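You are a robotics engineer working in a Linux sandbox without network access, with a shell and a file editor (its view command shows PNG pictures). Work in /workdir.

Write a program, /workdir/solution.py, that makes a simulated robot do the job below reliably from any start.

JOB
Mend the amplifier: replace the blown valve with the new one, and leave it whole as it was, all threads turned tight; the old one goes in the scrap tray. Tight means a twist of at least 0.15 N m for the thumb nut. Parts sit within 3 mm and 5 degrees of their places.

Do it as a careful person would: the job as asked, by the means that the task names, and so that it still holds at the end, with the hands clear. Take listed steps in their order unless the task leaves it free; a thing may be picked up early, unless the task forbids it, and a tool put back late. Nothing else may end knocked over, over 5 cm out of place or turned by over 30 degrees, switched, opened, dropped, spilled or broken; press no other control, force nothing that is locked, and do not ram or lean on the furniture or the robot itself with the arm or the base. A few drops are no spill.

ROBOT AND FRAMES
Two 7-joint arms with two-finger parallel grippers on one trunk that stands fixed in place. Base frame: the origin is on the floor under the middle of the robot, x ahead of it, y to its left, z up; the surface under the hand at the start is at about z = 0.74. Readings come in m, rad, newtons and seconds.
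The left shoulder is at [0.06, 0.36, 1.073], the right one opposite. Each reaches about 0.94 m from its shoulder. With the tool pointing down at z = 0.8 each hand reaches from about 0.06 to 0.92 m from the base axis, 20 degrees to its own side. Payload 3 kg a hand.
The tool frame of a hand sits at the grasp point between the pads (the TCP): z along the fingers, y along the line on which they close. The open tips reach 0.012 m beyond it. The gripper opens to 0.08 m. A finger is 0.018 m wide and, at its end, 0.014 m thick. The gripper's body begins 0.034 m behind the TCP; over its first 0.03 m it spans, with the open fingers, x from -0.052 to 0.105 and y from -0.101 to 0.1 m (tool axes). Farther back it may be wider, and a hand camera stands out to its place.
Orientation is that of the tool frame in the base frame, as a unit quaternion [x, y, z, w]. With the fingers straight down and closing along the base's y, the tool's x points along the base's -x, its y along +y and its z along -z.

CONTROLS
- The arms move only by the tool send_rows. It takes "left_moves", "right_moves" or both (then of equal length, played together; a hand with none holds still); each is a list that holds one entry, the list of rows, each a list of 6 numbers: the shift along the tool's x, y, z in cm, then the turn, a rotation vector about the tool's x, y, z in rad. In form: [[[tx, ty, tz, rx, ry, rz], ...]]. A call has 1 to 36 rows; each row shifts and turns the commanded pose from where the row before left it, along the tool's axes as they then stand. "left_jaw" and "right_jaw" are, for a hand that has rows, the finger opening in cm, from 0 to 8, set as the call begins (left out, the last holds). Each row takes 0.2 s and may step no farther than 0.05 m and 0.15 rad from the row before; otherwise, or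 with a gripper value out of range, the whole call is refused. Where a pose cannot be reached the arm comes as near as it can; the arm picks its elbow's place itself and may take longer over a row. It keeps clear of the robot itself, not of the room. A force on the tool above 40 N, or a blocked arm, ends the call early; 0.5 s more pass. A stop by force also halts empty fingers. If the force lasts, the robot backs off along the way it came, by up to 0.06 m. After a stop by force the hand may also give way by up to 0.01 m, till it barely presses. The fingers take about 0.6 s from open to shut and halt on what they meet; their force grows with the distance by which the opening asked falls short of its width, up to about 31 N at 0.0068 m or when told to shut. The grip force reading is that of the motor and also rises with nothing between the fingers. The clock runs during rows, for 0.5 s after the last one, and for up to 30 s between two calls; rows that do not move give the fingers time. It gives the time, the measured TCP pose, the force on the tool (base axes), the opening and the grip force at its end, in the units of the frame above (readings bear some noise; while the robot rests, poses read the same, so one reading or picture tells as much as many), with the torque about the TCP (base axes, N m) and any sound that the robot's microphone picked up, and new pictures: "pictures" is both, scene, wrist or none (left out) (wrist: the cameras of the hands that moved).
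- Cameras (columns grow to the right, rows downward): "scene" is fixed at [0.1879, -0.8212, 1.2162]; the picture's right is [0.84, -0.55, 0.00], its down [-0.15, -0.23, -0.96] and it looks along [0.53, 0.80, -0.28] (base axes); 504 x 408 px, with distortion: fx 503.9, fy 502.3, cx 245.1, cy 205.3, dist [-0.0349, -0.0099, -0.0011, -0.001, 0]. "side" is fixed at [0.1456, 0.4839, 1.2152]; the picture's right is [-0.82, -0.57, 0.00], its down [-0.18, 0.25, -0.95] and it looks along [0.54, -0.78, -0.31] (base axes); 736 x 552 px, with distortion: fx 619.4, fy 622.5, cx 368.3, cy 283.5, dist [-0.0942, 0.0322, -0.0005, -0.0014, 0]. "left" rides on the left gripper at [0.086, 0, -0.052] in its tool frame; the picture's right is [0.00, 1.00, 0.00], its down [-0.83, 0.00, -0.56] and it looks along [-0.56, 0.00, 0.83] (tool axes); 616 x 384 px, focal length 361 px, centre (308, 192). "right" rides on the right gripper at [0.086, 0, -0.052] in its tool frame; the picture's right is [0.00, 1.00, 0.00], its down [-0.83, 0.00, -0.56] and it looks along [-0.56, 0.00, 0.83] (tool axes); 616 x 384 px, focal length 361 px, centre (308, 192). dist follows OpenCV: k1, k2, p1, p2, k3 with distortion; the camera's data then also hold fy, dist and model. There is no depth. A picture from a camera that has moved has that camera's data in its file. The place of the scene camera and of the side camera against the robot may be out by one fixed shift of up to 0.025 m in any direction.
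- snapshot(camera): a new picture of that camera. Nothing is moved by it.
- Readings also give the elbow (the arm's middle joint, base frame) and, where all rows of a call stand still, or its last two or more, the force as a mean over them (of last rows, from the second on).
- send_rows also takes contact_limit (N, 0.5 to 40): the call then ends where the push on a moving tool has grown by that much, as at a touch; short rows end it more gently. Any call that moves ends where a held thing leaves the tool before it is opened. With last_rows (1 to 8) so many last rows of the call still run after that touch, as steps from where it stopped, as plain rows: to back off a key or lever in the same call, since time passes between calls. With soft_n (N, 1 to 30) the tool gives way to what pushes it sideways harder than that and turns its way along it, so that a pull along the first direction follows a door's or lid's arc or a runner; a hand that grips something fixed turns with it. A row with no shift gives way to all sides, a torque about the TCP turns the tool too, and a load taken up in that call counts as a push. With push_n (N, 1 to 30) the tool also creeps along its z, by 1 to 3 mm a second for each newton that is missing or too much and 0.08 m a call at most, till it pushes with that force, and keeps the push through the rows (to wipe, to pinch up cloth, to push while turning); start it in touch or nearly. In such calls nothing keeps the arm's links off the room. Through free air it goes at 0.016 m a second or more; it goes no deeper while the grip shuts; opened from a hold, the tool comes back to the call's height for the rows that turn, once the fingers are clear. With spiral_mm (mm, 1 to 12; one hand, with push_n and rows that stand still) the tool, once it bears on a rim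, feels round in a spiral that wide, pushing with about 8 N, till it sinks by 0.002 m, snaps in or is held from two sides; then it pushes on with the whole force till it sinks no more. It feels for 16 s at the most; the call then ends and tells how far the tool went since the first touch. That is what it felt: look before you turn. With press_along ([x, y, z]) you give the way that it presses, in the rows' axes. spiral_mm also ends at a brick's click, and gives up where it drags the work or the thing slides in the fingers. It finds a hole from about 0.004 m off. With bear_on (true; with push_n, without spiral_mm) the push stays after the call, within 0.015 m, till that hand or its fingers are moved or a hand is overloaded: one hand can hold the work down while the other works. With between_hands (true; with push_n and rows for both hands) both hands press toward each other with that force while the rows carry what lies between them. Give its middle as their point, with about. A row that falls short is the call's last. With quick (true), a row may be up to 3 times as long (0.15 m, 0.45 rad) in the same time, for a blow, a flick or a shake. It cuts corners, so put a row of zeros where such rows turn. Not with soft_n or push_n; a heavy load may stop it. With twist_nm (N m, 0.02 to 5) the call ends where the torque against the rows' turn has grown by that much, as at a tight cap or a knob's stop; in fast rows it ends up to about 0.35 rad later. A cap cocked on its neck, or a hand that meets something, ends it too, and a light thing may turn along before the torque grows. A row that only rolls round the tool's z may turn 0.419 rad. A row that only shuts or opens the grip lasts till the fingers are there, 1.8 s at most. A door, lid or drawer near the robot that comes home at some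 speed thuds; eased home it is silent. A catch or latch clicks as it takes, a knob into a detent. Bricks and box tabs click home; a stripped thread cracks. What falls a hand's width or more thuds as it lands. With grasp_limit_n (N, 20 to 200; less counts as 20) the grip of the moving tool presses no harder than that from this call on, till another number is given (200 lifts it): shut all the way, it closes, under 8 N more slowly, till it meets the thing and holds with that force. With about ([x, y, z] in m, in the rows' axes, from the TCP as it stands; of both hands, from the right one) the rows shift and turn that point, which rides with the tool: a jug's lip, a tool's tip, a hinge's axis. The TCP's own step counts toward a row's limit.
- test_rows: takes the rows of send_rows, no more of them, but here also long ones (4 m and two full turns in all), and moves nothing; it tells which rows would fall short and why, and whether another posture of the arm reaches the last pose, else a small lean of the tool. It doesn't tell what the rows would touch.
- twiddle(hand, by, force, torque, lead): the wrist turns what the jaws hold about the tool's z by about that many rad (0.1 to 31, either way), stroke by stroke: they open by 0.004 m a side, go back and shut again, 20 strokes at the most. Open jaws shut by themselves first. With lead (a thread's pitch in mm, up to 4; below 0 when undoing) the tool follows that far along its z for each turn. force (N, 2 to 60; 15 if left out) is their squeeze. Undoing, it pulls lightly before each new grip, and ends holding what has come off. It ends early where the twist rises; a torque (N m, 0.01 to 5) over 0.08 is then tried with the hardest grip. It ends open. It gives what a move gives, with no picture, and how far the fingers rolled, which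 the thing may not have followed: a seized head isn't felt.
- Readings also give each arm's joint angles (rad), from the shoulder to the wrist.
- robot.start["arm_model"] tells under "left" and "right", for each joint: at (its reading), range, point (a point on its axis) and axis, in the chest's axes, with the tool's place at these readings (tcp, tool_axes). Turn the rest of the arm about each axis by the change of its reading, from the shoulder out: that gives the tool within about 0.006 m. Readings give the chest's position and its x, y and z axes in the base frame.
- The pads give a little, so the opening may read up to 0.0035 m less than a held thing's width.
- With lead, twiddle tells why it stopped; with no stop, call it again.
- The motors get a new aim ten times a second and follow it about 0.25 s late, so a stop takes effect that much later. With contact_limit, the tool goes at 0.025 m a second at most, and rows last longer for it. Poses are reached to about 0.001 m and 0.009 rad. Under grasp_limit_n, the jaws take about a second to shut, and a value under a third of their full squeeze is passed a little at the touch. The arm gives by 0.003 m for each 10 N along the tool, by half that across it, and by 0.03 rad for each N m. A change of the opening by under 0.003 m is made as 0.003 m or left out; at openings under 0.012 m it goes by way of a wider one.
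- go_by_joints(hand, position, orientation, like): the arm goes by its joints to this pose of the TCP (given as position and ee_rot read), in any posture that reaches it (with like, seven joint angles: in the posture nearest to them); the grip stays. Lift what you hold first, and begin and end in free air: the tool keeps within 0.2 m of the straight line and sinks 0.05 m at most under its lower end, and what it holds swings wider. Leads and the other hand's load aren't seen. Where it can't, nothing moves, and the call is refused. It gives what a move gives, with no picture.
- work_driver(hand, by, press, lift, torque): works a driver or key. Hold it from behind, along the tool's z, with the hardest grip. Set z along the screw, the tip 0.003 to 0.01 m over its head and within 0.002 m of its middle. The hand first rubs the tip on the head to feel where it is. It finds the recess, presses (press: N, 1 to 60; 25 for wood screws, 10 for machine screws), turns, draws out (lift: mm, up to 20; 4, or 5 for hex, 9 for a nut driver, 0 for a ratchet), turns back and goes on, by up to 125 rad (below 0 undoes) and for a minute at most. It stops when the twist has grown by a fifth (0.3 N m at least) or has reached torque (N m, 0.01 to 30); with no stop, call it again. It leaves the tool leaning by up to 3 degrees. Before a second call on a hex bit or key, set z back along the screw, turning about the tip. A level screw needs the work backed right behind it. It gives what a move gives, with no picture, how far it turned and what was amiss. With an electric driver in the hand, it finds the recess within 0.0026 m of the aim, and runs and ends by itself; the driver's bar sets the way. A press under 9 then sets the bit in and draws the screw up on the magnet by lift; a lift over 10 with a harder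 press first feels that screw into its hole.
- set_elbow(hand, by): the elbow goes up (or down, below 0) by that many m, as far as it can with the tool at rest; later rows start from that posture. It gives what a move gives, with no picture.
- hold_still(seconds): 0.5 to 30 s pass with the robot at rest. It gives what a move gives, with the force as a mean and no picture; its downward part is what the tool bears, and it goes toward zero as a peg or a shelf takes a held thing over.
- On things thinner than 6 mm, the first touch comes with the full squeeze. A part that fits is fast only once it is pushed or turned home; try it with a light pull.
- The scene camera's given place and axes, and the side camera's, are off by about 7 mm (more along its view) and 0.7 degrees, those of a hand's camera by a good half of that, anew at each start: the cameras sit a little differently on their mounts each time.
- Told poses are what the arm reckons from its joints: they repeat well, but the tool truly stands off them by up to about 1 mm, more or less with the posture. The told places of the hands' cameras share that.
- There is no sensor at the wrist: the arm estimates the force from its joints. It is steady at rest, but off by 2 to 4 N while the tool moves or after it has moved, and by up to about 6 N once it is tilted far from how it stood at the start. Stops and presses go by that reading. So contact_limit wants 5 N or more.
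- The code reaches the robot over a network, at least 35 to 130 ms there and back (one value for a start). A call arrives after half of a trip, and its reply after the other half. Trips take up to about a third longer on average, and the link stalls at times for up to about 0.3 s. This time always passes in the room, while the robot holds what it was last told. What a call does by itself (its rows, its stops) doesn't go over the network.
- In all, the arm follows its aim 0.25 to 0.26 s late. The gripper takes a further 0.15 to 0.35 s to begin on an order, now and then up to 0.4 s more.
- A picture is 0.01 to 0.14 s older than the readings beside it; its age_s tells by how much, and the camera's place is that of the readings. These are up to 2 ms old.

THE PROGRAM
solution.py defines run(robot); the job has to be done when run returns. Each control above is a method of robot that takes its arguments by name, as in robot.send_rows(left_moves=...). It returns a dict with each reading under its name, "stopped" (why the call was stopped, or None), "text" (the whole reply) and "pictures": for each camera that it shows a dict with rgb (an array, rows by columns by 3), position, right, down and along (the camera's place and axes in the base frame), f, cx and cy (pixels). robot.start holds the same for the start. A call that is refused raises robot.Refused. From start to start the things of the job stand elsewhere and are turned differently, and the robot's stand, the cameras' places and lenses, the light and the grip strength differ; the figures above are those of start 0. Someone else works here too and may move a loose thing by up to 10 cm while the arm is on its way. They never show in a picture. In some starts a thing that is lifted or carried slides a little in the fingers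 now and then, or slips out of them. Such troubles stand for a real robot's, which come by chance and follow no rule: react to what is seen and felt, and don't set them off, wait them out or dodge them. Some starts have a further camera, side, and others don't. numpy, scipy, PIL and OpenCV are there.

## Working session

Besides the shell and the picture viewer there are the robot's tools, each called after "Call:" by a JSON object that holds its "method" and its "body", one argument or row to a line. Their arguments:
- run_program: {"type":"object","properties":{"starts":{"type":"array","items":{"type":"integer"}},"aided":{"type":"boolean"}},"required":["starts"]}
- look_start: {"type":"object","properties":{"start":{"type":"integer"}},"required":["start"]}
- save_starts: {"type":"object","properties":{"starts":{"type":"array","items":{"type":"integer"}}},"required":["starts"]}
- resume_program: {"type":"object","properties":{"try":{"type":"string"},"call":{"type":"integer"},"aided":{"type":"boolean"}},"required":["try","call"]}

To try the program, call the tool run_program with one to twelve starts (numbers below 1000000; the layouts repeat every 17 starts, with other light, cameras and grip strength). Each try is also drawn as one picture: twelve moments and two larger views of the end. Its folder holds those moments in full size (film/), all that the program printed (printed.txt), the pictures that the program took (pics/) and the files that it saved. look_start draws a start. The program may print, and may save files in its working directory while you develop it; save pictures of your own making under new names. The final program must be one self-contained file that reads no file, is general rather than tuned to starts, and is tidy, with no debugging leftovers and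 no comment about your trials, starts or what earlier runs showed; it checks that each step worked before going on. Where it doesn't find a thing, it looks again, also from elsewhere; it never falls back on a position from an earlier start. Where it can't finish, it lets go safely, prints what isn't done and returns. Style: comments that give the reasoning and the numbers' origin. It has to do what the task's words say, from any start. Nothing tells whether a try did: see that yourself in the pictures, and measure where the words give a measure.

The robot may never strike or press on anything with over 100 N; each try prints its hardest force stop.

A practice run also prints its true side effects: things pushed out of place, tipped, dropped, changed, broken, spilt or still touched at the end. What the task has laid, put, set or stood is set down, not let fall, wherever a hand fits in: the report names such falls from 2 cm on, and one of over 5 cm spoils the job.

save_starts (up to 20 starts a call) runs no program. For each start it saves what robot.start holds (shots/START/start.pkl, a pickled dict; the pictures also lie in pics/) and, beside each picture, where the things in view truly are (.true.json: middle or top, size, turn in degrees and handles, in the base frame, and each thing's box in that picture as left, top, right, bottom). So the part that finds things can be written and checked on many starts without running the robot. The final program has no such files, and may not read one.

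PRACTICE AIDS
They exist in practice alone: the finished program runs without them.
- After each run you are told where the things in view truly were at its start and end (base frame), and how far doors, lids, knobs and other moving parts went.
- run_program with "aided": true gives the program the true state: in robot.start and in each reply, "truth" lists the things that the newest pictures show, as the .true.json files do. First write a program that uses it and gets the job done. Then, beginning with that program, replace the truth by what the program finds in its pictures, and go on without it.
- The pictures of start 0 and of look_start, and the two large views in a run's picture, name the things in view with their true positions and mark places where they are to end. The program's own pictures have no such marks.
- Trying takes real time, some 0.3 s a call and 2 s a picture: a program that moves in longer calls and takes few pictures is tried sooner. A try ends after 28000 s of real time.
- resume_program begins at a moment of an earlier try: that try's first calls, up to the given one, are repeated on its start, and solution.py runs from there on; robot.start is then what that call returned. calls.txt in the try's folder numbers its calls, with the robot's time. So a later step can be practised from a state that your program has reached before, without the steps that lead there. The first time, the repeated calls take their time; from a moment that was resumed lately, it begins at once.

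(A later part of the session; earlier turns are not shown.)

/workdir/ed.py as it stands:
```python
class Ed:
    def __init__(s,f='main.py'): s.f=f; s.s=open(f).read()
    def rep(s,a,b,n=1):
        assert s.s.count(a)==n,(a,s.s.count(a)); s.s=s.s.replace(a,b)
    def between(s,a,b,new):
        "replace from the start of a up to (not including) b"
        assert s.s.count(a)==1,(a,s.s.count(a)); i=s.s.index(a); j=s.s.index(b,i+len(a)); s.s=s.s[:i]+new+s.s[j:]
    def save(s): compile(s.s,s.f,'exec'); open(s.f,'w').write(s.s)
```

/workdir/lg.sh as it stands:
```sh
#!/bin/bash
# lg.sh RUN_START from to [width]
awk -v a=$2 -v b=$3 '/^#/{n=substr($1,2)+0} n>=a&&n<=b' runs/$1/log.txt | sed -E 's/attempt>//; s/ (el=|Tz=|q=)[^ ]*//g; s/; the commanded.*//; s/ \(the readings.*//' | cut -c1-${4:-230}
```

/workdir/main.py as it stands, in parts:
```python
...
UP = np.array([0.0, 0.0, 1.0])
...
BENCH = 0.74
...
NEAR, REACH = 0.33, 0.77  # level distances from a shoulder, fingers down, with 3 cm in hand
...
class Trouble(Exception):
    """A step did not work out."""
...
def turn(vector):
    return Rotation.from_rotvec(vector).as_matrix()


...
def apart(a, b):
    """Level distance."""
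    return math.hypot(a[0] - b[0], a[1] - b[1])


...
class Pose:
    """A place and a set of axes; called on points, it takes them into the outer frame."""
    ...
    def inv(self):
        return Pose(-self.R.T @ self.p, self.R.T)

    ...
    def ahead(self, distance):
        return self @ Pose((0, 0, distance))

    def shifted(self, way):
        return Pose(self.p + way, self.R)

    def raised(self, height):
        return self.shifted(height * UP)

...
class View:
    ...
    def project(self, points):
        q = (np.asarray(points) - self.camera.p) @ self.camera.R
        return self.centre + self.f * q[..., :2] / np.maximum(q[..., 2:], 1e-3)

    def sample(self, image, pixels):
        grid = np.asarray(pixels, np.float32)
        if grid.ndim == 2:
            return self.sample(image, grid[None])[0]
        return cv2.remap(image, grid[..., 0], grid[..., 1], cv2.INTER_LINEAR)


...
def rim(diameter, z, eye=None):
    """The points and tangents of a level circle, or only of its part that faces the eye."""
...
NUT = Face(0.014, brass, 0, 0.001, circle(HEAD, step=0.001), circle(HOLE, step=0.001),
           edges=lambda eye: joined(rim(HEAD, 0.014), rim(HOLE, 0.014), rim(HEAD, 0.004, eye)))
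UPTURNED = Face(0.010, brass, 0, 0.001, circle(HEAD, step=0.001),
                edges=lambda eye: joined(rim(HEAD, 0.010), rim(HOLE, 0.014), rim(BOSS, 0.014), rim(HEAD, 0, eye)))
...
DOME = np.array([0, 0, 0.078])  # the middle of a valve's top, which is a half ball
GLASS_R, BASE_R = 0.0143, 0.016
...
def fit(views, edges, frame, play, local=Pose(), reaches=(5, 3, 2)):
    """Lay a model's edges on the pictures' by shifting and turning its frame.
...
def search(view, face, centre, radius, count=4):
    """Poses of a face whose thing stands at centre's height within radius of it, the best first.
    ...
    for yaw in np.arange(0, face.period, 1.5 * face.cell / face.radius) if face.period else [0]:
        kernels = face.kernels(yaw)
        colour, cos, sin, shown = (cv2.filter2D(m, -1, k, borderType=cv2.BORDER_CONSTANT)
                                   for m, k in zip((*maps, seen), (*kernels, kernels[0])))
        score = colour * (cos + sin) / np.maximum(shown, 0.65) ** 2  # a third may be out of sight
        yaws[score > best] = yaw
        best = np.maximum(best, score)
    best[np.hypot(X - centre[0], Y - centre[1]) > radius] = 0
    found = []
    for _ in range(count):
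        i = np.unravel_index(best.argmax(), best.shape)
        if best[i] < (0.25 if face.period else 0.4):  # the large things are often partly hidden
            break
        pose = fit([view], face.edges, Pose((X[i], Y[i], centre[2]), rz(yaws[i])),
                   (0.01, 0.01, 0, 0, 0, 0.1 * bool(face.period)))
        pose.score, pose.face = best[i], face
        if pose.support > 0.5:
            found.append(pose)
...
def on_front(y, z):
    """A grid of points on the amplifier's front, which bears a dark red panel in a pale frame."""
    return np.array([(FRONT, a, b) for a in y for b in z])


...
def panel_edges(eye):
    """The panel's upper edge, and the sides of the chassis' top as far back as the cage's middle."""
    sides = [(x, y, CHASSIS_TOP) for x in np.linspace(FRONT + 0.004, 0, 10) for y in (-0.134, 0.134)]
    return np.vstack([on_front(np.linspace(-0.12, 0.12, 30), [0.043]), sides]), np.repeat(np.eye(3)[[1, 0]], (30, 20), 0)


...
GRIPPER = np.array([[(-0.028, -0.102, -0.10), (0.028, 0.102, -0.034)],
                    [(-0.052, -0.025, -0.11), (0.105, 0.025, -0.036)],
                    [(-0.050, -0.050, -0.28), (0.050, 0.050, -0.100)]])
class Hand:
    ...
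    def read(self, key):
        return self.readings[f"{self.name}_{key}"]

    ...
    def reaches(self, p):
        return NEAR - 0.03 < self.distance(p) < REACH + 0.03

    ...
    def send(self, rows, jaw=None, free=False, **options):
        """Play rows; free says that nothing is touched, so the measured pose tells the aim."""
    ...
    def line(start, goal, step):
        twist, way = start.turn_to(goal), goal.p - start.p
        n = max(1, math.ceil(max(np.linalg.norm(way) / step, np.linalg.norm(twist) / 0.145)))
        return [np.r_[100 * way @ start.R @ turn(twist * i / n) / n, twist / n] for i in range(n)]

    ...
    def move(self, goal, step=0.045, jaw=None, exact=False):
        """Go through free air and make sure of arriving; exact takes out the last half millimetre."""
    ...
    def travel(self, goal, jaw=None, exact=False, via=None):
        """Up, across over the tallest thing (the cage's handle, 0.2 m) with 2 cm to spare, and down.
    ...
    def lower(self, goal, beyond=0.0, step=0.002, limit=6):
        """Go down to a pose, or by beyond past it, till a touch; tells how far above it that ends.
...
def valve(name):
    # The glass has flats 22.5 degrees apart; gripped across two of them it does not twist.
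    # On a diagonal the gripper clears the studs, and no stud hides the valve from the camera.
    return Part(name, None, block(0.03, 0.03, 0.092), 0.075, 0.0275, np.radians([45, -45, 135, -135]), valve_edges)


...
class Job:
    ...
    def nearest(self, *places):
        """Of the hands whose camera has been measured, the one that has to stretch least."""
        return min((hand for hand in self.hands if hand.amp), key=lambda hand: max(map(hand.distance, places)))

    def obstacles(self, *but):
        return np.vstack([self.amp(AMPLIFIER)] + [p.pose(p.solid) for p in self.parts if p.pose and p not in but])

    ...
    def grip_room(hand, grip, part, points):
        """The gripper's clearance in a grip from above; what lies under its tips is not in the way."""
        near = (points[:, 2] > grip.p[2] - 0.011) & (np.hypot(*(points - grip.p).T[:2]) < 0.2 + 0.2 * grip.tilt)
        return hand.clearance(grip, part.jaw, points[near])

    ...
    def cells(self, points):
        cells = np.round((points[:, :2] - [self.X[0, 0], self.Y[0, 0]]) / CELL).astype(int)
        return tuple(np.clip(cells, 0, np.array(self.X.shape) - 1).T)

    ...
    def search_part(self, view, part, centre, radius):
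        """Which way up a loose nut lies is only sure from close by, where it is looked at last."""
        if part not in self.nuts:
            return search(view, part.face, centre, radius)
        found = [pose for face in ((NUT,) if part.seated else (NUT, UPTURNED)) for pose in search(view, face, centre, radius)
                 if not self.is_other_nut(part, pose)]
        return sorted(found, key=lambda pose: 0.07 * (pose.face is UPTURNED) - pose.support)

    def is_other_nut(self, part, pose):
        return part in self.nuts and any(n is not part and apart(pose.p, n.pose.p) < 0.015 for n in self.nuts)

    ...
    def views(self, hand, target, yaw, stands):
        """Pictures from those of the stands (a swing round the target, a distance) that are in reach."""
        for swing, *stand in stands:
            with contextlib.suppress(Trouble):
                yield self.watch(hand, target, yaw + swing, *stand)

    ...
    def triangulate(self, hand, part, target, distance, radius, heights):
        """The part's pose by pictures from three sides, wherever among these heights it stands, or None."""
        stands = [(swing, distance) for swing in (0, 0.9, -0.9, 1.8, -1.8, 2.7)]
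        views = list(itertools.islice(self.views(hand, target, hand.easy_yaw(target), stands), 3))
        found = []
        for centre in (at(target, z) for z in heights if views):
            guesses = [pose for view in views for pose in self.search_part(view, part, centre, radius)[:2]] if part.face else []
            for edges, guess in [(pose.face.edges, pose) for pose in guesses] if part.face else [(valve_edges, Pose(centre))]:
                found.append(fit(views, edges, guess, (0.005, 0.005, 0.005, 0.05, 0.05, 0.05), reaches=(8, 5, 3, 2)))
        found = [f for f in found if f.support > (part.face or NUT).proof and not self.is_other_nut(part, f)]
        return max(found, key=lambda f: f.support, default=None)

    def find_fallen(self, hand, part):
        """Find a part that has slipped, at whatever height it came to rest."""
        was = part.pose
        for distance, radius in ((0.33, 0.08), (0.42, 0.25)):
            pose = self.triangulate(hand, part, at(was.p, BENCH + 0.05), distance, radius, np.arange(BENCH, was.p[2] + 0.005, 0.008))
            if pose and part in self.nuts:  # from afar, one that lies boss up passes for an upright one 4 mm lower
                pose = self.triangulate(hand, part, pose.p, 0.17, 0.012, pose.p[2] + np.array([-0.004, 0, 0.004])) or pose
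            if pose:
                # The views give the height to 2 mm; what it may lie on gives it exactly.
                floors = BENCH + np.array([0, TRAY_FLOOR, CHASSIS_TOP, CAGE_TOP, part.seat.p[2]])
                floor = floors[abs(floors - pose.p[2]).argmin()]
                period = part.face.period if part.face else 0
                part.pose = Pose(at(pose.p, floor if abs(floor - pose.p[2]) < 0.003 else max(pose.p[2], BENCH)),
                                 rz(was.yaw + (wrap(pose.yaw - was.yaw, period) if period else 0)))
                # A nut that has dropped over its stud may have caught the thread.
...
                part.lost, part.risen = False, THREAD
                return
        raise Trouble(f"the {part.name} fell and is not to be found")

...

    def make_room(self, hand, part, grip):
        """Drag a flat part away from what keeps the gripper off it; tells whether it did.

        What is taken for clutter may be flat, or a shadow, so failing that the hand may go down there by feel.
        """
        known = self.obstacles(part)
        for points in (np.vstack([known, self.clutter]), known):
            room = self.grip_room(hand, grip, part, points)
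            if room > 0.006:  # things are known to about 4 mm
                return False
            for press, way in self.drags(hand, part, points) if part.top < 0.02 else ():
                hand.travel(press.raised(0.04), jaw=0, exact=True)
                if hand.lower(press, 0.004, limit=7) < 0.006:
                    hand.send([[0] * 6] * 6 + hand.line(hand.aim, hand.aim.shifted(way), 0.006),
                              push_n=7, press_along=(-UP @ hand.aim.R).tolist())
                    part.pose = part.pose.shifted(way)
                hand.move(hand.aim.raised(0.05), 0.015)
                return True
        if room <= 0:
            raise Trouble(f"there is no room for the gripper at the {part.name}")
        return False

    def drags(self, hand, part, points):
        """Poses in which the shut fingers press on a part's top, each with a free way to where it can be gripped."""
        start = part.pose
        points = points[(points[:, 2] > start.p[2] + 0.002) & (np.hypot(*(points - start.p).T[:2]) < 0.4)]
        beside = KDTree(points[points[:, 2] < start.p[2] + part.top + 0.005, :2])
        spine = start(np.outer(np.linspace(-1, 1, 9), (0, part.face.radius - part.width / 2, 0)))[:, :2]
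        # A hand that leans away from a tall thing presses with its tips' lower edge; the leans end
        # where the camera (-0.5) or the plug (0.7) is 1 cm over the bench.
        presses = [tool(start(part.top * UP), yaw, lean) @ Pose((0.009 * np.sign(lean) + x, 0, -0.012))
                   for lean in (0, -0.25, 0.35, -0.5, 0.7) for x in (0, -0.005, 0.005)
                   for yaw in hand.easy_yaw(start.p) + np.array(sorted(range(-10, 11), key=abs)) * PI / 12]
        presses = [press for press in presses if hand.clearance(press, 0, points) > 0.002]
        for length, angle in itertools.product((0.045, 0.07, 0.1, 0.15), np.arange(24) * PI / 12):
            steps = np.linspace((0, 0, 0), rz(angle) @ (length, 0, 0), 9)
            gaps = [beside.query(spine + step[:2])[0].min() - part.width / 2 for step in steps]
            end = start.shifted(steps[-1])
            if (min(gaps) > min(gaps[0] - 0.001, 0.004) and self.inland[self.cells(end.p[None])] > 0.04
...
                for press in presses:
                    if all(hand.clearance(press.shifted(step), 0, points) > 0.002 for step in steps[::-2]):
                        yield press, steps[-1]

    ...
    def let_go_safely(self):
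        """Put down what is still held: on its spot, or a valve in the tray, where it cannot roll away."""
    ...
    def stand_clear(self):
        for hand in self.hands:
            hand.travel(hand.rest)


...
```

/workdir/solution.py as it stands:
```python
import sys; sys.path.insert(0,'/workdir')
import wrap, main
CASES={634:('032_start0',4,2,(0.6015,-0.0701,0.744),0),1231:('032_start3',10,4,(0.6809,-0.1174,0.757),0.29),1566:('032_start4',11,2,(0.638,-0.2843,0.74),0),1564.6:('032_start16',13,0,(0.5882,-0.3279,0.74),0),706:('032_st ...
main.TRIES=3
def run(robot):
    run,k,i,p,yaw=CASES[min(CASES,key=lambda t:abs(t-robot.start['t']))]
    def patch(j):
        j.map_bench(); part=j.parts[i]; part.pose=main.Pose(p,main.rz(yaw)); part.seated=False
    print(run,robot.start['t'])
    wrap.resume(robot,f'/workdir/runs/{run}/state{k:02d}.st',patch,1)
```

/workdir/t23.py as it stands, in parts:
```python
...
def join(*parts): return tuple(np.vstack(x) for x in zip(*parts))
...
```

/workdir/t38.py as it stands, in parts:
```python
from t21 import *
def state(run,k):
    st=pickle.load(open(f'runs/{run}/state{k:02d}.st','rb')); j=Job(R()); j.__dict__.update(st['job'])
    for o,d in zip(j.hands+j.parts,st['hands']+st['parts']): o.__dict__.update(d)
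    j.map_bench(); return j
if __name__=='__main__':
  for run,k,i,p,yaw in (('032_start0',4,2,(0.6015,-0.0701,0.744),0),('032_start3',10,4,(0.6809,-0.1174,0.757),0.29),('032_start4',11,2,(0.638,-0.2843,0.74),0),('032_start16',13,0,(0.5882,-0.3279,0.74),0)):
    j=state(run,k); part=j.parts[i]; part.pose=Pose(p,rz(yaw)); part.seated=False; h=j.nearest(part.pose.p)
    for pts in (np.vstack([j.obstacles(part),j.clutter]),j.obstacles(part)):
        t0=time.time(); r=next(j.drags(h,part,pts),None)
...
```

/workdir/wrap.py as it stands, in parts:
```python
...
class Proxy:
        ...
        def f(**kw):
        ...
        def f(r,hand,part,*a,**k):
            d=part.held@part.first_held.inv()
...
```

View /workdir/v/o.png

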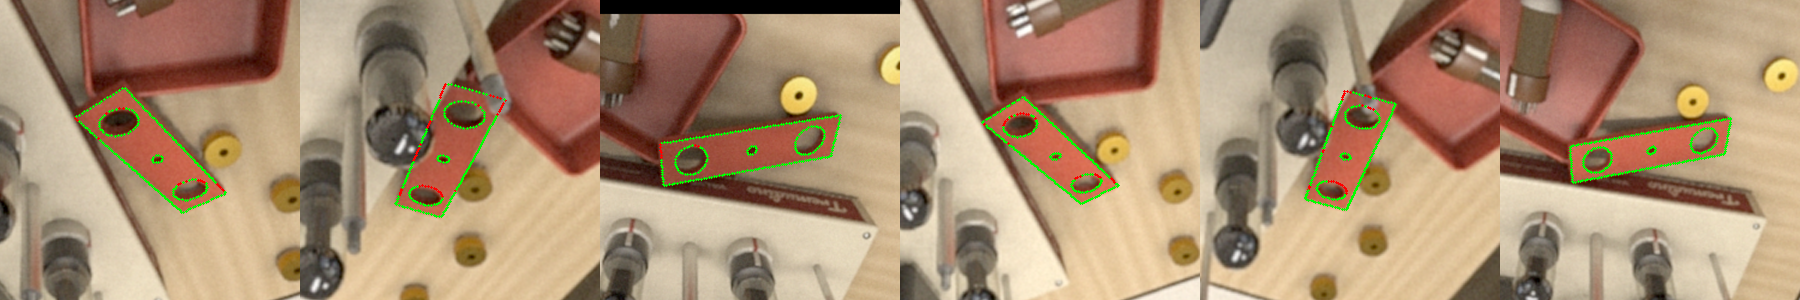

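```bash
cd /workdir; cat > e14.py <<'E'
from ed import Ed
e=Ed()
e.between('''        found = []
        for centre in (at(target, z) for z in heights if views):''','''        found = [f for f in found if f.support''','''        slopes = (0, 0.27, -0.27) if part is self.retainer else (0,)  # one of its ends may lie on the tray's rim
        guesses = []
        for centre in (at(target, z) for z in heights if views):
            if part.face:
                guesses += [(pose.face.edges, pose) for view in views for pose in self.search_part(view, part, centre, radius)[:2]]
            else:
                guesses.append((valve_edges, Pose(centre)))
        found = [fit(views, edges, pose @ Pose(R=turn([slope, 0, 0])), (0.005, 0.005, 0.005, 0.05, 0.05, 0.05), reaches=(8, 5, 3, 2))
                 for edges, pose in guesses for slope in slopes]
''')
e.rep('''                # A nut that has dropped over its stud may have caught the thread.
''','''                if part is self.retainer and abs(pose.R[2, 1]) > 0.1:
                    self.drag(hand, part, self.obstacles(part))
                    raise Trouble(f"the {part.name} lay aslant")
                # A nut that has dropped over its stud may have caught the thread.
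''')
e.between('''    def make_room(self''','''    def drags(self''','''    def make_room(self, hand, part, grip):
        """Drag a flat part away from what keeps the gripper off it; tells whether it did.

        What is taken for clutter may be flat, or a shadow, so failing that the hand may go down there by feel.
        """
        known = self.obstacles(part)
        for points in (np.vstack([known, self.clutter]), known):
            room = self.grip_room(hand, grip, part, points)
            if room > 0.006:  # things are known to about 4 mm
                return False
            if part.top < 0.02 and self.drag(hand, part, points):
                return True
        if room <= 0:
            raise Trouble(f"there is no room for the gripper at the {part.name}")
        return False

    def drag(self, hand, part, points):
        """Wipe a part along with the shut fingers, if there is a way to; they hold on it better than it does on the bench."""
        for press, way in self.drags(hand, part, points):
            hand.travel(press.raised(0.04), jaw=0, exact=True)
            if hand.lower(press, 0.004, limit=7) < 0.006:
                rows = [[0] * 6] * 6 + hand.line(hand.aim, hand.aim.shifted(way), 0.006)  # the push builds up first
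                hand.send(rows, push_n=7, press_along=(-UP @ hand.aim.R).tolist())
                part.pose = part.pose.shifted(way)
            hand.move(hand.aim.raised(0.05), 0.015)
            return True
        return False

''')
e.save()
E
python3 e14.py; sed -i 's/part.seated=False$/part.seated=False; part.lost=i==4/; s/main.TRIES=3/main.TRIES=4/' solution.py; cat solution.py | tail -6; grep -n "def triangulate" -A42 main.py
```

```text
def run(robot):
    run,k,i,p,yaw=CASES[min(CASES,key=lambda t:abs(t-robot.start['t']))]
    def patch(j):
        j.map_bench(); part=j.parts[i]; part.pose=main.Pose(p,main.rz(yaw)); part.seated=False; part.lost=i==4
    print(run,robot.start['t'])
    wrap.resume(robot,f'/workdir/runs/{run}/state{k:02d}.st',patch,1)
1059:    def triangulate(self, hand, part, target, distance, radius, heights):
1060-        """The part's pose by pictures from three sides, wherever among these heights it stands, or None."""
1061-        stands = [(swing, distance) for swing in (0, 0.9, -0.9, 1.8, -1.8, 2.7)]
1062-        views = list(itertools.islice(self.views(hand, target, hand.easy_yaw(target), stands), 3))
1063-        slopes = (0, 0.27, -0.27) if part is self.retainer else (0,)  # one of its ends may lie on the tray's rim
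1064-        guesses = []
1065-        for centre in (at(target, z) for z in heights if views):
1066-            if part.face:
1067-                guesses += [(pose.face.edges, pose) for view in views for pose in self.search_part(view, part, centre, radius)[:2]]
1068-            else:
1069-                guesses.append((valve_edges, Pose(centre)))
1070-        found = [fit(views, edges, pose @ Pose(R=turn([slope, 0, 0])), (0.005, 0.005, 0.005, 0.05, 0.05, 0.05), reaches=(8, 5, 3, 2))
1071-                 for edges, pose in guesses for slope in slopes]
1072-        found = [f for f in found if f.support > (part.face or NUT).proof and not self.is_other_nut(part, f)]
1073-        return max(found, key=lambda f: f.support, default=None)
1074-
1075-    def find_fallen(self, hand, part):
1076-        """Find a part that has slipped, at whatever height it came to rest."""
1077-        was = part.pose
1078-        for distance, radius in ((0.33, 0.08), (0.42, 0.25)):
1079-            pose = self.triangulate(hand, part, at(was.p, BENCH + 0.05), distance, radius, np.arange(BENCH, was.p[2] + 0.005, 0.008))
1080-            if pose and part in self.nuts:  # from afar, one that lies boss up passes for an upright one 4 mm lower
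1081-                pose = self.triangulate(hand, part, pose.p, 0.17, 0.012, pose.p[2] + np.array([-0.004, 0, 0.004])) or pose
1082-            if pose:
1083-                # The views give the height to 2 mm; what it may lie on gives it exactly.
1084-                floors = BENCH + np.array([0, TRAY_FLOOR, CHASSIS_TOP, CAGE_TOP, part.seat.p[2]])
1085-                floor = floors[abs(floors - pose.p[2]).argmin()]
1086-                period = part.face.period if part.face else 0
1087-                part.pose = Pose(at(pose.p, floor if abs(floor - pose.p[2]) < 0.003 else max(pose.p[2], BENCH)),
1088-                                 rz(was.yaw + (wrap(pose.yaw - was.yaw, period) if period else 0)))
1089-                if part is self.retainer and abs(pose.R[2, 1]) > 0.1:
1090-                    self.drag(hand, part, self.obstacles(part))
1091-                    raise Trouble(f"the {part.name} lay aslant")
1092-                # A nut that has dropped over its stud may have caught the thread.
1093-                part.seated = part in self.nuts and np.linalg.norm(self.amp(part.seat(THREAD * UP)) - pose.p) < 0.004
1094-                part.lost, part.risen = False, THREAD
1095-                return
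1096-        raise Trouble(f"the {part.name} fell and is not to be found")
1097-
1098-    # -- taking and putting
1099-
1100-    def hand_for(self, part, goal):
1101-        """The hand that holds a part, or else the one that best reaches it and its goal."""
```

Call:
{"method": "resume_program", "body": {
  "try": "032_start3",
  "call": 766,
  "aided": true
}}

```text
start 3: the program ran to its end; ended at 1491 s after 158 calls; force stops 0; side effects: none; picture: runs/040_start3/film.png
truly, at the start (base frame, m): valve retainer middle [0.756, -0.145, 0.884], turned -90.0 degrees; valve cage middle [0.756, -0.145, 0.864], turned -90.0 degrees; valve middle [0.756, -0.1, 0.837], turned -90.0 degrees; valve middle [0.611, -0.35, 0.794], turned -82.0 degrees; thumb nut middle [0.756, -0.145, 0.895], turned -90.0 degrees; thumb nut middle [0.756, -0.044, 0.922], turned -90.0 degrees; thumb nut middle [0.756, -0.246, 0.922], turned -90.0 degrees; blown valve middle [0.756, -0.19, 0.837], turned -90.0 degrees; scrap top [0.621, -0.216, 0.744], turned -20.0 degrees; red plug middle [0.654, 0.256, 0.746], turned 90.0 degrees; red plug middle [0.654, 0.294, 0.746], turned 90.0 degrees; diffuser block middle [0.641, -0.433, 0.781], turned -96.0 degrees; valve holder middle [0.611, -0.35, 0.751], turned -82.0 degrees; red patch lead middle [0.753, 0.275, 0.743]; diffuser block middle [0.565, -0.435, 0.757], turned -90.0 degrees; orange plug middle [0.654, 0.328, 0.746], turned 90.0 degrees
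truly, at the end (base frame, m): valve retainer middle [0.687, -0.112, 0.763], turned -82.0 degrees; valve cage middle [0.499, 0.192, 0.814], turned 0.0 degrees; valve middle [0.755, -0.1, 0.837], turned -90.0 degrees; valve middle [0.756, -0.19, 0.837], turned -90.0 degrees; thumb nut middle [0.64, -0.09, 0.747], turned -53.0 degrees; thumb nut middle [0.62, 0.039, 0.747], turned -45.0 degrees; thumb nut middle [0.609, -0.03, 0.747], turned 21.0 degrees; blown valve middle [0.625, -0.216, 0.76], turned 88.0 degrees; scrap top [0.629, -0.216, 0.744], turned -20.0 degrees
032_start3 1230.8
Stopped: the retainer lay aslant. Not done: put the retainer back.
```

```bash
cd /workdir; for r in 040_start3; do echo == $r; ./lg.sh $r 0 300 190 | sed -E 's/position=.*//; s/press_along=\[[^]]*\]//' | grep -E "SIGHT|FALLEN|TROUBLE|drag(>lower)? |HOLD|CHECK|SPOT|limit at|Error|File" | head -26; done
```

```text
== 040_start3
#26 t=1284 r put_back>take>hand_for>find_fallen>drag>lower contact_limit=7 p=[0.6801, -0.1176, 0.7854] yaw=0.106 q7=0.12 F=[-2.1, 0.2, 0.9] o=0.0 g=27.8 stopped in row 21 (right hand): touch
#27 t=1285 r put_back>take>hand_for>find_fallen>drag>lower  p=[0.6803, -0.1178, 0.788] yaw=0.106 q7=0.12 F=[-1.5, -0.3, -0.1] o=0.0 g=28.0 
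#28 t=1287 r put_back>take>hand_for>find_fallen>drag>lower contact_limit=7 p=[0.6805, -0.1174, 0.7853] yaw=0.106 q7=0.12 F=[-1.6, 0.4, 1.5] o=0.0 g=27.8 stopped in row 4 (right hand): touch
#29 t=1288 r put_back>take>hand_for>find_fallen>drag>lower  p=[0.68, -0.1178, 0.7868] yaw=0.116 q7=0.12 F=[-0.8, -0.2, 1.1] o=0.0 g=27.2 
    TROUBLE the retainer lay aslant
#70 t=1362 r put_back>take>hand_for>find_fallen>drag>lower contact_limit=7 p=[0.683, -0.1158, 0.7851] yaw=0.114 q7=0.12 F=[-1.3, 0.3, 2.1] o=0.0 g=30.4 stopped in row 22 (right hand): touch
#71 t=1363 r put_back>take>hand_for>find_fallen>drag>lower  p=[0.6819, -0.1166, 0.7866] yaw=0.116 q7=0.11 F=[-1.1, -1.2, 0.8] o=0.0 g=30.7 
#72 t=1364 r put_back>take>hand_for>find_fallen>drag>lower contact_limit=7 p=[0.6823, -0.1159, 0.7855] yaw=0.114 q7=0.12 F=[-1.8, 0.2, 1.5] o=0.0 g=30.4 stopped in row 4 (right hand): touch
#73 t=1366 r put_back>take>hand_for>find_fallen>drag>lower  p=[0.6827, -0.116, 0.788] yaw=0.116 q7=0.12 F=[-1.6, -1.0, -0.9] o=0.0 g=29.8 
    TROUBLE the retainer lay aslant
#106 t=1416 r put_back>take>hand_for>find_fallen>drag>lower contact_limit=7 p=[0.6843, -0.1144, 0.7843] yaw=0.112 q7=0.10 F=[-1.6, -0.2, 2.2] o=0.0 g=28.5 stopped in row 21 (right hand): tou
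#107 t=1418 r put_back>take>hand_for>find_fallen>drag>lower  p=[0.6838, -0.1149, 0.7857] yaw=0.112 q7=0.10 F=[-1.4, 0.1, 0.4] o=0.0 g=28.8 
#108 t=1419 r put_back>take>hand_for>find_fallen>drag>lower contact_limit=7 p=[0.684, -0.1145, 0.7847] yaw=0.112 q7=0.10 F=[-1.5, -0.4, 1.4] o=0.0 g=29.0 stopped in row 5 (right hand): touch
#109 t=1420 r put_back>take>hand_for>find_fallen>drag>lower  p=[0.684, -0.1143, 0.7857] yaw=0.112 q7=0.10 F=[-0.2, -0.8, 1.0] o=0.0 g=28.7 
    TROUBLE the retainer lay aslant
#142 t=1471 r put_back>take>hand_for>find_fallen>drag>lower contact_limit=7 p=[0.6823, -0.1135, 0.7841] yaw=0.116 q7=0.10 F=[-2.1, 0.7, 1.7] o=0.0 g=29.8 stopped in row 21 (right hand): touc
#143 t=1472 r put_back>take>hand_for>find_fallen>drag>lower  p=[0.6821, -0.1137, 0.7853] yaw=0.116 q7=0.10 F=[-1.2, -0.5, 1.0] o=0.0 g=30.3 
#144 t=1474 r put_back>take>hand_for>find_fallen>drag>lower contact_limit=7 p=[0.6825, -0.1135, 0.784] yaw=0.116 q7=0.11 F=[-1.5, -0.5, 0.8] o=0.0 g=29.7 stopped in row 5 (right hand): touch
#145 t=1475 r put_back>take>hand_for>find_fallen>drag>lower  p=[0.6819, -0.1137, 0.786] yaw=0.116 q7=0.10 F=[-1.5, 0.2, 0.7] o=0.0 g=30.1 
    TROUBLE the retainer lay aslant
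```

```bash
cd /workdir; cat > e15.py <<'E'
from ed import Ed
e=Ed()
e.rep('''            if hand.lower(press, 0.004, limit=7) < 0.006:
''','''            if hand.lower(press, 0.004, limit=7) < 0.012:  # a sloping top is met early
''')
e.save()
E
python3 e15.py
```

```text
(no output)
```

Call:
{"method": "resume_program", "body": {
  "try": "032_start3",
  "call": 766,
  "aided": true
}}

```text
start 3: the program ran to its end; ended at 1420 s after 123 calls; force stops 0; side effects: none; picture: runs/041_start3/film.png
truly, at the start (base frame, m): valve retainer middle [0.756, -0.145, 0.884], turned -90.0 degrees; valve cage middle [0.756, -0.145, 0.864], turned -90.0 degrees; valve middle [0.756, -0.1, 0.837], turned -90.0 degrees; valve middle [0.611, -0.35, 0.794], turned -82.0 degrees; thumb nut middle [0.756, -0.145, 0.895], turned -90.0 degrees; thumb nut middle [0.756, -0.044, 0.922], turned -90.0 degrees; thumb nut middle [0.756, -0.246, 0.922], turned -90.0 degrees; blown valve middle [0.756, -0.19, 0.837], turned -90.0 degrees; scrap top [0.621, -0.216, 0.744], turned -20.0 degrees; red plug middle [0.654, 0.256, 0.746], turned 90.0 degrees; red plug middle [0.654, 0.294, 0.746], turned 90.0 degrees; diffuser block middle [0.641, -0.433, 0.781], turned -96.0 degrees; valve holder middle [0.611, -0.35, 0.751], turned -82.0 degrees; red patch lead middle [0.753, 0.275, 0.743]; diffuser block middle [0.565, -0.435, 0.757], turned -90.0 degrees; orange plug middle [0.654, 0.328, 0.746], turned 90.0 degrees
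truly, at the end (base frame, m): valve retainer middle [0.756, -0.144, 0.884], turned -90.0 degrees; valve cage middle [0.499, 0.192, 0.814], turned 0.0 degrees; valve middle [0.755, -0.1, 0.837], turned -90.0 degrees; valve middle [0.756, -0.19, 0.837], turned -90.0 degrees; thumb nut middle [0.633, -0.09, 0.747], turned -43.0 degrees; thumb nut middle [0.62, 0.039, 0.747], turned -45.0 degrees; thumb nut middle [0.609, -0.03, 0.747], turned 21.0 degrees; blown valve middle [0.625, -0.216, 0.76], turned 88.0 degrees; scrap top [0.629, -0.216, 0.744], turned -20.0 degrees
032_start3 1230.8
The new valve is in, and the amplifier is closed and tight.
```

```bash
cd /workdir; for r in 041_start3; do echo == $r; ./lg.sh $r 0 300 190 | sed -E 's/position=.*//; s/press_along=\[[^]]*\]//' | grep -E "SIGHT|FALLEN|TROUBLE|drag |HOLD|CHECK|SPOT|limit at|Error|File" | head -26; done
```

```text
== 041_start3
#30 t=1291 r put_back>take>hand_for>find_fallen>drag push_n=7  p=[0.6312, -0.0669, 0.771] yaw=0.112 q7=0.20 F=[-
    TROUBLE the retainer lay aslant
    FALLEN retainer at [0.664, -0.0882, 0.744] yaw 4.6 tilt 0.0 ERR [-0.0, -0.2, 0.0] yaw -0.4 truetilt 180
    SIGHT retainer at [0.6639, -0.0881, 0.744] yaw 4.7 tilt 0.0 ERR [-0.1, -0.1, 0.0] yaw -0.3 truetilt 180
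#67 t=1357 r put_back>take>fetch>make_room>drag push_n=7  p=[0.7087, 0.0601, 0.7602] yaw=0.158 q7=0.31 F=[-1.6, 
    TROUBLE the right hand did not get to [0.695 0.154 0.972]: out of reach
    TROUBLE the right hand did not get to [0.695 0.124 1.012]: out of reach
    SIGHT retainer at [0.6997, 0.0491, 0.744] yaw -4.6 tilt 0.0 ERR [-0.3, -0.9, 0.0] yaw 0.4 truetilt 180
    SIGHT retainer at [0.6992, 0.0488, 0.744] yaw -4.7 tilt 0.0 ERR [-0.8, -1.2, 0.0] yaw 0.3 truetilt 180
    HOLD retainer at [0.699, 0.0489, 0.744] yaw -4.8 tilt 0.0 ERR [0.0, -1.1, 0.0] yaw 0.2 truetilt 180 sup0 0.73
    CHECK True retainer at [0.756, -0.1461, 0.9094] yaw 0.0 tilt 0.3 ERR [-0.0, -1.1, -0.6] yaw 0.0 truetilt 180 sup0 0.73 slid [-0.0, -0.1, 0.4] [0.1, -0.1, -0.0]
```

```bash
cd /workdir; cp main.py main_041.py; awk 'length>120 {print FILENAME":"FNR": "length": "$0}' main.py | sed 's/main.py://' ; python3 - <<'E'
import ast,re
s=open('main.py').read(); t=ast.parse(s)
names=set()
for n in ast.walk(t):
    if isinstance(n,(ast.FunctionDef,ast.ClassDef)): names.add(n.name)
    if isinstance(n,ast.Name) and isinstance(n.ctx,ast.Store): names.add(n.id)
    if isinstance(n,ast.Attribute) and isinstance(n.ctx,ast.Store): names.add(n.attr)
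    if isinstance(n,ast.arg): names.add(n.arg)
print([n for n in names if len(re.findall(r'\b'+n+r'\b',s))<2])
for f in ast.walk(t):
    if isinstance(f,ast.FunctionDef):
        st={n.id for n in ast.walk(f) if isinstance(n,ast.Name) and isinstance(n.ctx,ast.Store)}|{a.arg for a in f.args.args}
        ld={n.id for n in ast.walk(f) if isinstance(n,ast.Name) and isinstance(n.ctx,ast.Load)}
        if st-ld-{'_','self'}: print(f.name,st-ld)
E
```

```text
266: 129:     parts = [rim(2 * r, z, eye) for r, z in ((BASE_R - 0.0003, 0.0148), (BASE_R, 0.0338), (GLASS_R, 0.0745), (GLASS_R, DOME[2]))]
399: 122: FRAME = np.vstack([on_front(np.linspace(-0.12, 0.12, 9), [0.049]), on_front((-0.137, -0.13, 0.13, 0.137), (0.024, 0.04))])
405: 121:     return np.vstack([on_front(np.linspace(-0.12, 0.12, 30), [0.043]), sides]), np.repeat(np.eye(3)[[1, 0]], (30, 20), 0)
414: 133:         return np.mean([view.sample(colour, view.project(points + shifts[:, None])) for view, colour in zip(views, colours)], (0, 2))
454: 126:     rings = [valve.p + np.stack([BASE_R * np.cos(a), BASE_R * np.sin(a), 0 * a + z], 1) for z in (0.018, 0.021, 0.024, 0.027)]
675: 131:         gaps = [np.linalg.norm(np.maximum(np.maximum(low - local, local - high), 0), axis=1) for low, high in [*GRIPPER, *fingers]]
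788: 124:         """The tool's pose against the part: clear of things at these poses, the first above all, with the wrist at ease."""
793: 121:             sure, unsure = ([min(0.012, self.grip_room(hand, g, part, p)) for g in grips] for p in (known, self.clutter))
934: 121:         fitters = [hand for hand in self.hands if hand is self.nearest(home) or hand.amp and hand.distance(home) < REACH]
973: 122:                 for part in itertools.chain(*order, [self.retainer, self.retainer_nut]):  # these two reckon with the cage
988: 129:             corners = sorted(zip(self.X[::4, ::4].flat, self.Y[::4, ::4].flat), key=lambda p: apart(start, p) + apart(p, goal.p))
1026: 125:         found = [pose for face in ((NUT,) if part.seated else (NUT, UPTURNED)) for pose in search(view, face, centre, radius)
1051: 123:         for view, radius in zip(self.views(hand, part.pose(part.top * UP), yaw, stands), (0.04, 0.16, 0.2, 0.2, 0.3, 0.3)):
1067: 131:                 guesses += [(pose.face.edges, pose) for view in views for pose in self.search_part(view, part, centre, radius)[:2]]
1070: 133:         found = [fit(views, edges, pose @ Pose(R=turn([slope, 0, 0])), (0.005, 0.005, 0.005, 0.05, 0.05, 0.05), reaches=(8, 5, 3, 2))
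1079: 133:             pose = self.triangulate(hand, part, at(was.p, BENCH + 0.05), distance, radius, np.arange(BENCH, was.p[2] + 0.005, 0.008))
1081: 122:                 pose = self.triangulate(hand, part, pose.p, 0.17, 0.012, pose.p[2] + np.array([-0.004, 0, 0.004])) or pose
1166: 126:         """Wipe a part along with the shut fingers, if there is a way to; they hold on it better than it does on the bench."""
1258: 123:             part.pose = Pose(hand.pose(hand.pose.inv()(part.pose.p) * [1, 0, 1]), part.pose.R)  # drawn to the pads' middle
1289: 121:         """A part that hangs from the pads slides straight down; of fits that are about as good, the nearest is taken."""
1290: 124:         fits = [fit([view], part.edges, hand.pose.ahead(z), (0.0002, 0.0005, 0.004, 0.01, 0.01, 0.01), part.held, (6, 3, 2))
['__call__', '__matmul__']
panel_edges {'eye'}
```

```bash
cd /workdir; cat > e16.py <<'E'
from ed import Ed
e=Ed()
e.rep('''    parts = [rim(2 * r, z, eye) for r, z in ((BASE_R - 0.0003, 0.0148), (BASE_R, 0.0338), (GLASS_R, 0.0745), (GLASS_R, DOME[2]))]
''','''    rims = (BASE_R - 0.0003, 0.0148), (BASE_R, 0.0338), (GLASS_R, 0.0745), (GLASS_R, DOME[2])
    parts = [rim(2 * r, z, eye) for r, z in rims]
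''')
e.rep('''FRAME = np.vstack([on_front(np.linspace(-0.12, 0.12, 9), [0.049]), on_front((-0.137, -0.13, 0.13, 0.137), (0.024, 0.04))])
''','''FRAME = np.vstack([on_front(np.linspace(-0.12, 0.12, 9), [0.049]),
                   on_front((-0.137, -0.13, 0.13, 0.137), (0.024, 0.04))])
''')
e.rep('''def panel_edges(eye):''','''def panel_edges(_eye):''')
e.rep('''    return np.vstack([on_front(np.linspace(-0.12, 0.12, 30), [0.043]), sides]), np.repeat(np.eye(3)[[1, 0]], (30, 20), 0)
''','''    upper = on_front(np.linspace(-0.12, 0.12, 30), [0.043])
    return np.vstack([upper, sides]), np.repeat(np.eye(3)[[1, 0]], (len(upper), len(sides)), 0)
''')
e.rep('''        return np.mean([view.sample(colour, view.project(points + shifts[:, None])) for view, colour in zip(views, colours)], (0, 2))
''','''        moved = points + shifts[:, None]
        return np.mean([view.sample(colour, view.project(moved)) for view, colour in zip(views, colours)], (0, 2))
''')
e.rep('''    rings = [valve.p + np.stack([BASE_R * np.cos(a), BASE_R * np.sin(a), 0 * a + z], 1) for z in (0.018, 0.021, 0.024, 0.027)]
''','''    ring = valve.p + BASE_R * np.stack([np.cos(a), np.sin(a), 0 * a], 1)
    rings = [ring + z * UP for z in (0.018, 0.021, 0.024, 0.027)]
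''')
e.rep('''        gaps = [np.linalg.norm(np.maximum(np.maximum(low - local, local - high), 0), axis=1) for low, high in [*GRIPPER, *fingers]]
''','''        gaps = [np.linalg.norm(local - np.clip(local, low, high), axis=1) for low, high in [*GRIPPER, *fingers]]
''')
e.rep('''        """The tool's pose against the part: clear of things at these poses, the first above all, with the wrist at ease."""
''','''        """The grip that is clear of things at these poses of the part, the first above all, and easy on the wrist."""
''')
e.rep('''            sure, unsure = ([min(0.012, self.grip_room(hand, g, part, p)) for g in grips] for p in (known, self.clutter))
''','''            sure, unsure = ([min(0.012, self.grip_room(hand, g, part, points)) for g in grips]
                            for points in (known, self.clutter))
''')
e.rep('''        fitters = [hand for hand in self.hands if hand is self.nearest(home) or hand.amp and hand.distance(home) < REACH]
''','''        fitters = [self.nearest(home), *(hand for hand in self.hands if hand.amp and hand.distance(home) < REACH)]
''')
e.rep('''                for part in itertools.chain(*order, [self.retainer, self.retainer_nut]):  # these two reckon with the cage
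''','''                # The retainer and its nut choose once more, since they have to reckon with the cage's spot.
                for part in itertools.chain(*order, [self.retainer, self.retainer_nut]):
''')
e.rep('''            corners = sorted(zip(self.X[::4, ::4].flat, self.Y[::4, ::4].flat), key=lambda p: apart(start, p) + apart(p, goal.p))
''','''            corners = sorted(zip(self.X[::4, ::4].flat, self.Y[::4, ::4].flat),
                             key=lambda p: apart(start, p) + apart(p, goal.p))
''')
e.rep('''        found = [pose for face in ((NUT,) if part.seated else (NUT, UPTURNED)) for pose in search(view, face, centre, radius)
                 if not self.is_other_nut(part, pose)]
''','''        found = [pose for face in ((NUT,) if part.seated else (NUT, UPTURNED))
                 for pose in search(view, face, centre, radius) if not self.is_other_nut(part, pose)]
''')
e.rep('''        for view, radius in zip(self.views(hand, part.pose(part.top * UP), yaw, stands), (0.04, 0.16, 0.2, 0.2, 0.3, 0.3)):
''','''        radii = 0.04, 0.16, 0.2, 0.2, 0.3, 0.3
        for view, radius in zip(self.views(hand, part.pose(part.top * UP), yaw, stands), radii):
''')
e.rep('''                guesses += [(pose.face.edges, pose) for view in views for pose in self.search_part(view, part, centre, radius)[:2]]
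''','''                guesses += [(pose.face.edges, pose) for view in views
                            for pose in self.search_part(view, part, centre, radius)[:2]]
''')
e.rep('''        found = [fit(views, edges, pose @ Pose(R=turn([slope, 0, 0])), (0.005, 0.005, 0.005, 0.05, 0.05, 0.05), reaches=(8, 5, 3, 2))
''','''        play = 0.005, 0.005, 0.005, 0.05, 0.05, 0.05
        found = [fit(views, edges, pose @ Pose(R=turn([slope, 0, 0])), play, reaches=(8, 5, 3, 2))
''')
e.rep('''        was = part.pose
        for distance, radius in ((0.33, 0.08), (0.42, 0.25)):
            pose = self.triangulate(hand, part, at(was.p, BENCH + 0.05), distance, radius, np.arange(BENCH, was.p[2] + 0.005, 0.008))
''','''        was = part.pose
        heights = np.arange(BENCH, was.p[2] + 0.005, 0.008)
        for distance, radius in ((0.33, 0.08), (0.42, 0.25)):
            pose = self.triangulate(hand, part, at(was.p, BENCH + 0.05), distance, radius, heights)
''')
e.rep('''                pose = self.triangulate(hand, part, pose.p, 0.17, 0.012, pose.p[2] + np.array([-0.004, 0, 0.004])) or pose
''','''                pose = self.triangulate(hand, part, pose.p, 0.17, 0.012, pose.p[2] + 0.004 * np.arange(-1, 2)) or pose
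''')
e.rep('''        """Wipe a part along with the shut fingers, if there is a way to; they hold on it better than it does on the bench."""
''','''        """Wipe a part along under the shut fingers, if there is a way to; rubber holds it better than the bench."""
''')
e.rep('''            part.pose = Pose(hand.pose(hand.pose.inv()(part.pose.p) * [1, 0, 1]), part.pose.R)  # drawn to the pads' middle
''','''            # The pads have drawn it to their middle.
            part.pose = Pose(hand.pose(hand.pose.inv()(part.pose.p) * [1, 0, 1]), part.pose.R)
''')
e.rep('''        """A part that hangs from the pads slides straight down; of fits that are about as good, the nearest is taken."""
        fits = [fit([view], part.edges, hand.pose.ahead(z), (0.0002, 0.0005, 0.004, 0.01, 0.01, 0.01), part.held, (6, 3, 2))
                for z in slides]
''','''        """A part that hangs from the pads can only slide down; of fits that are about as good, the nearest counts."""
        play = 0.0002, 0.0005, 0.004, 0.01, 0.01, 0.01
        fits = [fit([view], part.edges, hand.pose.ahead(z), play, part.held, (6, 3, 2)) for z in slides]
''')
e.rep('''        if not part.seated and not hand.reaches(part.pose.p):
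''','''        if part.spot and not part.seated and not hand.reaches(part.pose.p):  # the other hand is to pass it on
''')
e.rep('''            if (min(gaps) > min(gaps[0] - 0.001, 0.004) and self.inland[self.cells(end.p[None])] > 0.04
                    and any(self.grip_room(hand, end @ grip, part, points) > 0.012 for grip in part.grips)):
''','''            if min(gaps) < min(gaps[0] - 0.001, 0.004) or self.inland[self.cells(end.p[None])] < 0.04:
                continue  # it would run into something, or come near the bench's edge
            if hand.reaches(end.p) and any(self.grip_room(hand, end @ g, part, points) > 0.012 for g in part.grips):
''')
e.rep('''        self.failures = (Trouble, Slipped, robot.Refused)
''','''        # The last two come from a picture of which nothing can be made.
        self.failures = (Trouble, Slipped, robot.Refused, np.linalg.LinAlgError, cv2.error)
''')
e.rep('''        self.doubts = []  # what is amiss but does not keep the amplifier from being closed
''','''        self.doubts = []  # what is not sure to be done, but does not keep the amplifier from being closed
''')
e.rep('''self.doubts.append(f"the {part.name} was not felt to get tight")''','''self.doubts.append(f"tighten the {part.name} (it was not felt to get tight)")''')
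e.rep('''self.doubts.append("the blown valve is not to be seen in the tray")''','''self.doubts.append("lay the blown valve in the tray (it is not to be seen there)")''')
s=e.s if hasattr(e,'s') else None
e.rep('''        print("The new valve is in, and the amplifier is closed and tight.")
    except job.failures as failure:
        print(f"Stopped: {failure}. Not done: {'; '.join(name for name, _ in steps)}.")
        with contextlib.suppress(*job.failures):
            job.let_go_safely()
    for doubt in job.doubts:
        print(f"Not done: {doubt}.")
    with contextlib.suppress(*job.failures):
        job.stand_clear()
''','''    except job.failures as failure:
        print(f"Stopped: {failure}.")
        with contextlib.suppress(*job.failures):
            job.let_go_safely()
    job.stand_clear()
    undone = "; ".join(job.doubts + [name for name, _ in steps])
    print(f"Not done: {undone}." if undone else "The new valve is in, and the amplifier is closed and tight.")
''')
e.rep('''        for hand in self.hands:
            hand.travel(hand.rest)
''','''        for hand in self.hands:
            with contextlib.suppress(*self.failures):  # on its way the hand has first gone up
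                hand.travel(hand.rest)
''')
e.save()
E
python3 e16.py; awk 'length>120 {print FNR": "length": "$0}' main.py; python3 -c "
from scipy.spatial import KDTree; import numpy as np
print(KDTree(np.zeros((0,2))).query(np.zeros((2,2)))[0])"; python3 t38.py; python3 t21.py 032_start8 032_start4 032_start0 032_start16 032_start3 032_start5 032_start12 032_start13| cut -c1-170
```

```text
[inf inf]
032_start0 3153 0.7 (array([ 0.,  0., 26.]), 0.75, 0.0, array([-0.04, -0.02,  0.  ]))
032_start0 3153 0.6 (array([ 0.,  0., 26.]), 0.75, 0.0, array([-0.04, -0.02,  0.  ]))
032_start3 2889 0.5 (array([ 0.,  0., 20.]), 0.11, 0.0, array([-0.05,  0.05,  0.  ]))
032_start3 2889 0.4 (array([ 0.,  0., 20.]), 0.11, 0.0, array([-0.05,  0.05,  0.  ]))
032_start4 3309 0.6 None
032_start4 3309 0.5 (array([ 5.32,  2.2 , 27.85]), 0.39, 0.25, array([-0.03, -0.1 ,  0.  ]))
032_start16 3708 0.8 (array([ 2.14,  0.13, 28.85]), 0.06, 0.5, array([-0.04,  0.02,  0.  ]))
032_start16 3708 0.7 (array([ 2.14,  0.13, 28.85]), 0.06, 0.5, array([-0.04,  0.02,  0.  ]))
032_start8  ['right'] 10.3 [0.51, 0.37, 0.39, 0.36, 0.25] [-0.042, -0.033, 0.011, 0.019, 0.009]
032_start4  ['right'] 6.5 [0.37, 0.25, 0.21, 0.4, 0.19] [-0.015, -0.031, 0.018, 0.015, -0.005]
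032_start0  ['right'] 13.5 [0.54, 0.37, 0.39, 0.37, 0.24] [-0.061, -0.022, 0.013, 0.018, 0.008]
032_start16  ['right'] 5.2 [0.46, 0.13, 0.15, 0.18, 0.29] [-0.027, -0.002, 0.026, 0.037, 0.026]
032_start3  ['right'] 6.2 [0.43, 0.14, 0.28, 0.17, 0.17] [-0.023, -0.003, 0.008, 0.013, -0.028]
032_start5  ['left', 'right'] 15.3 [0.3, 0.52, 0.15, 0.33, 0.23] [-0.008, -0.032, 0.027, 0.009, 0.014]
032_start12  ['left', 'right'] 7.4 [0.43, 0.14, 0.38, 0.19, 0.29] [-0.019, -0.025, 0.015, 0.035, 0.025]
032_start13  ['left', 'right'] 1.9 [0.48, 0.22, 0.24, 0.18, 0.29] [-0.023, -0.007, 0.018, 0.037, 0.026]
```

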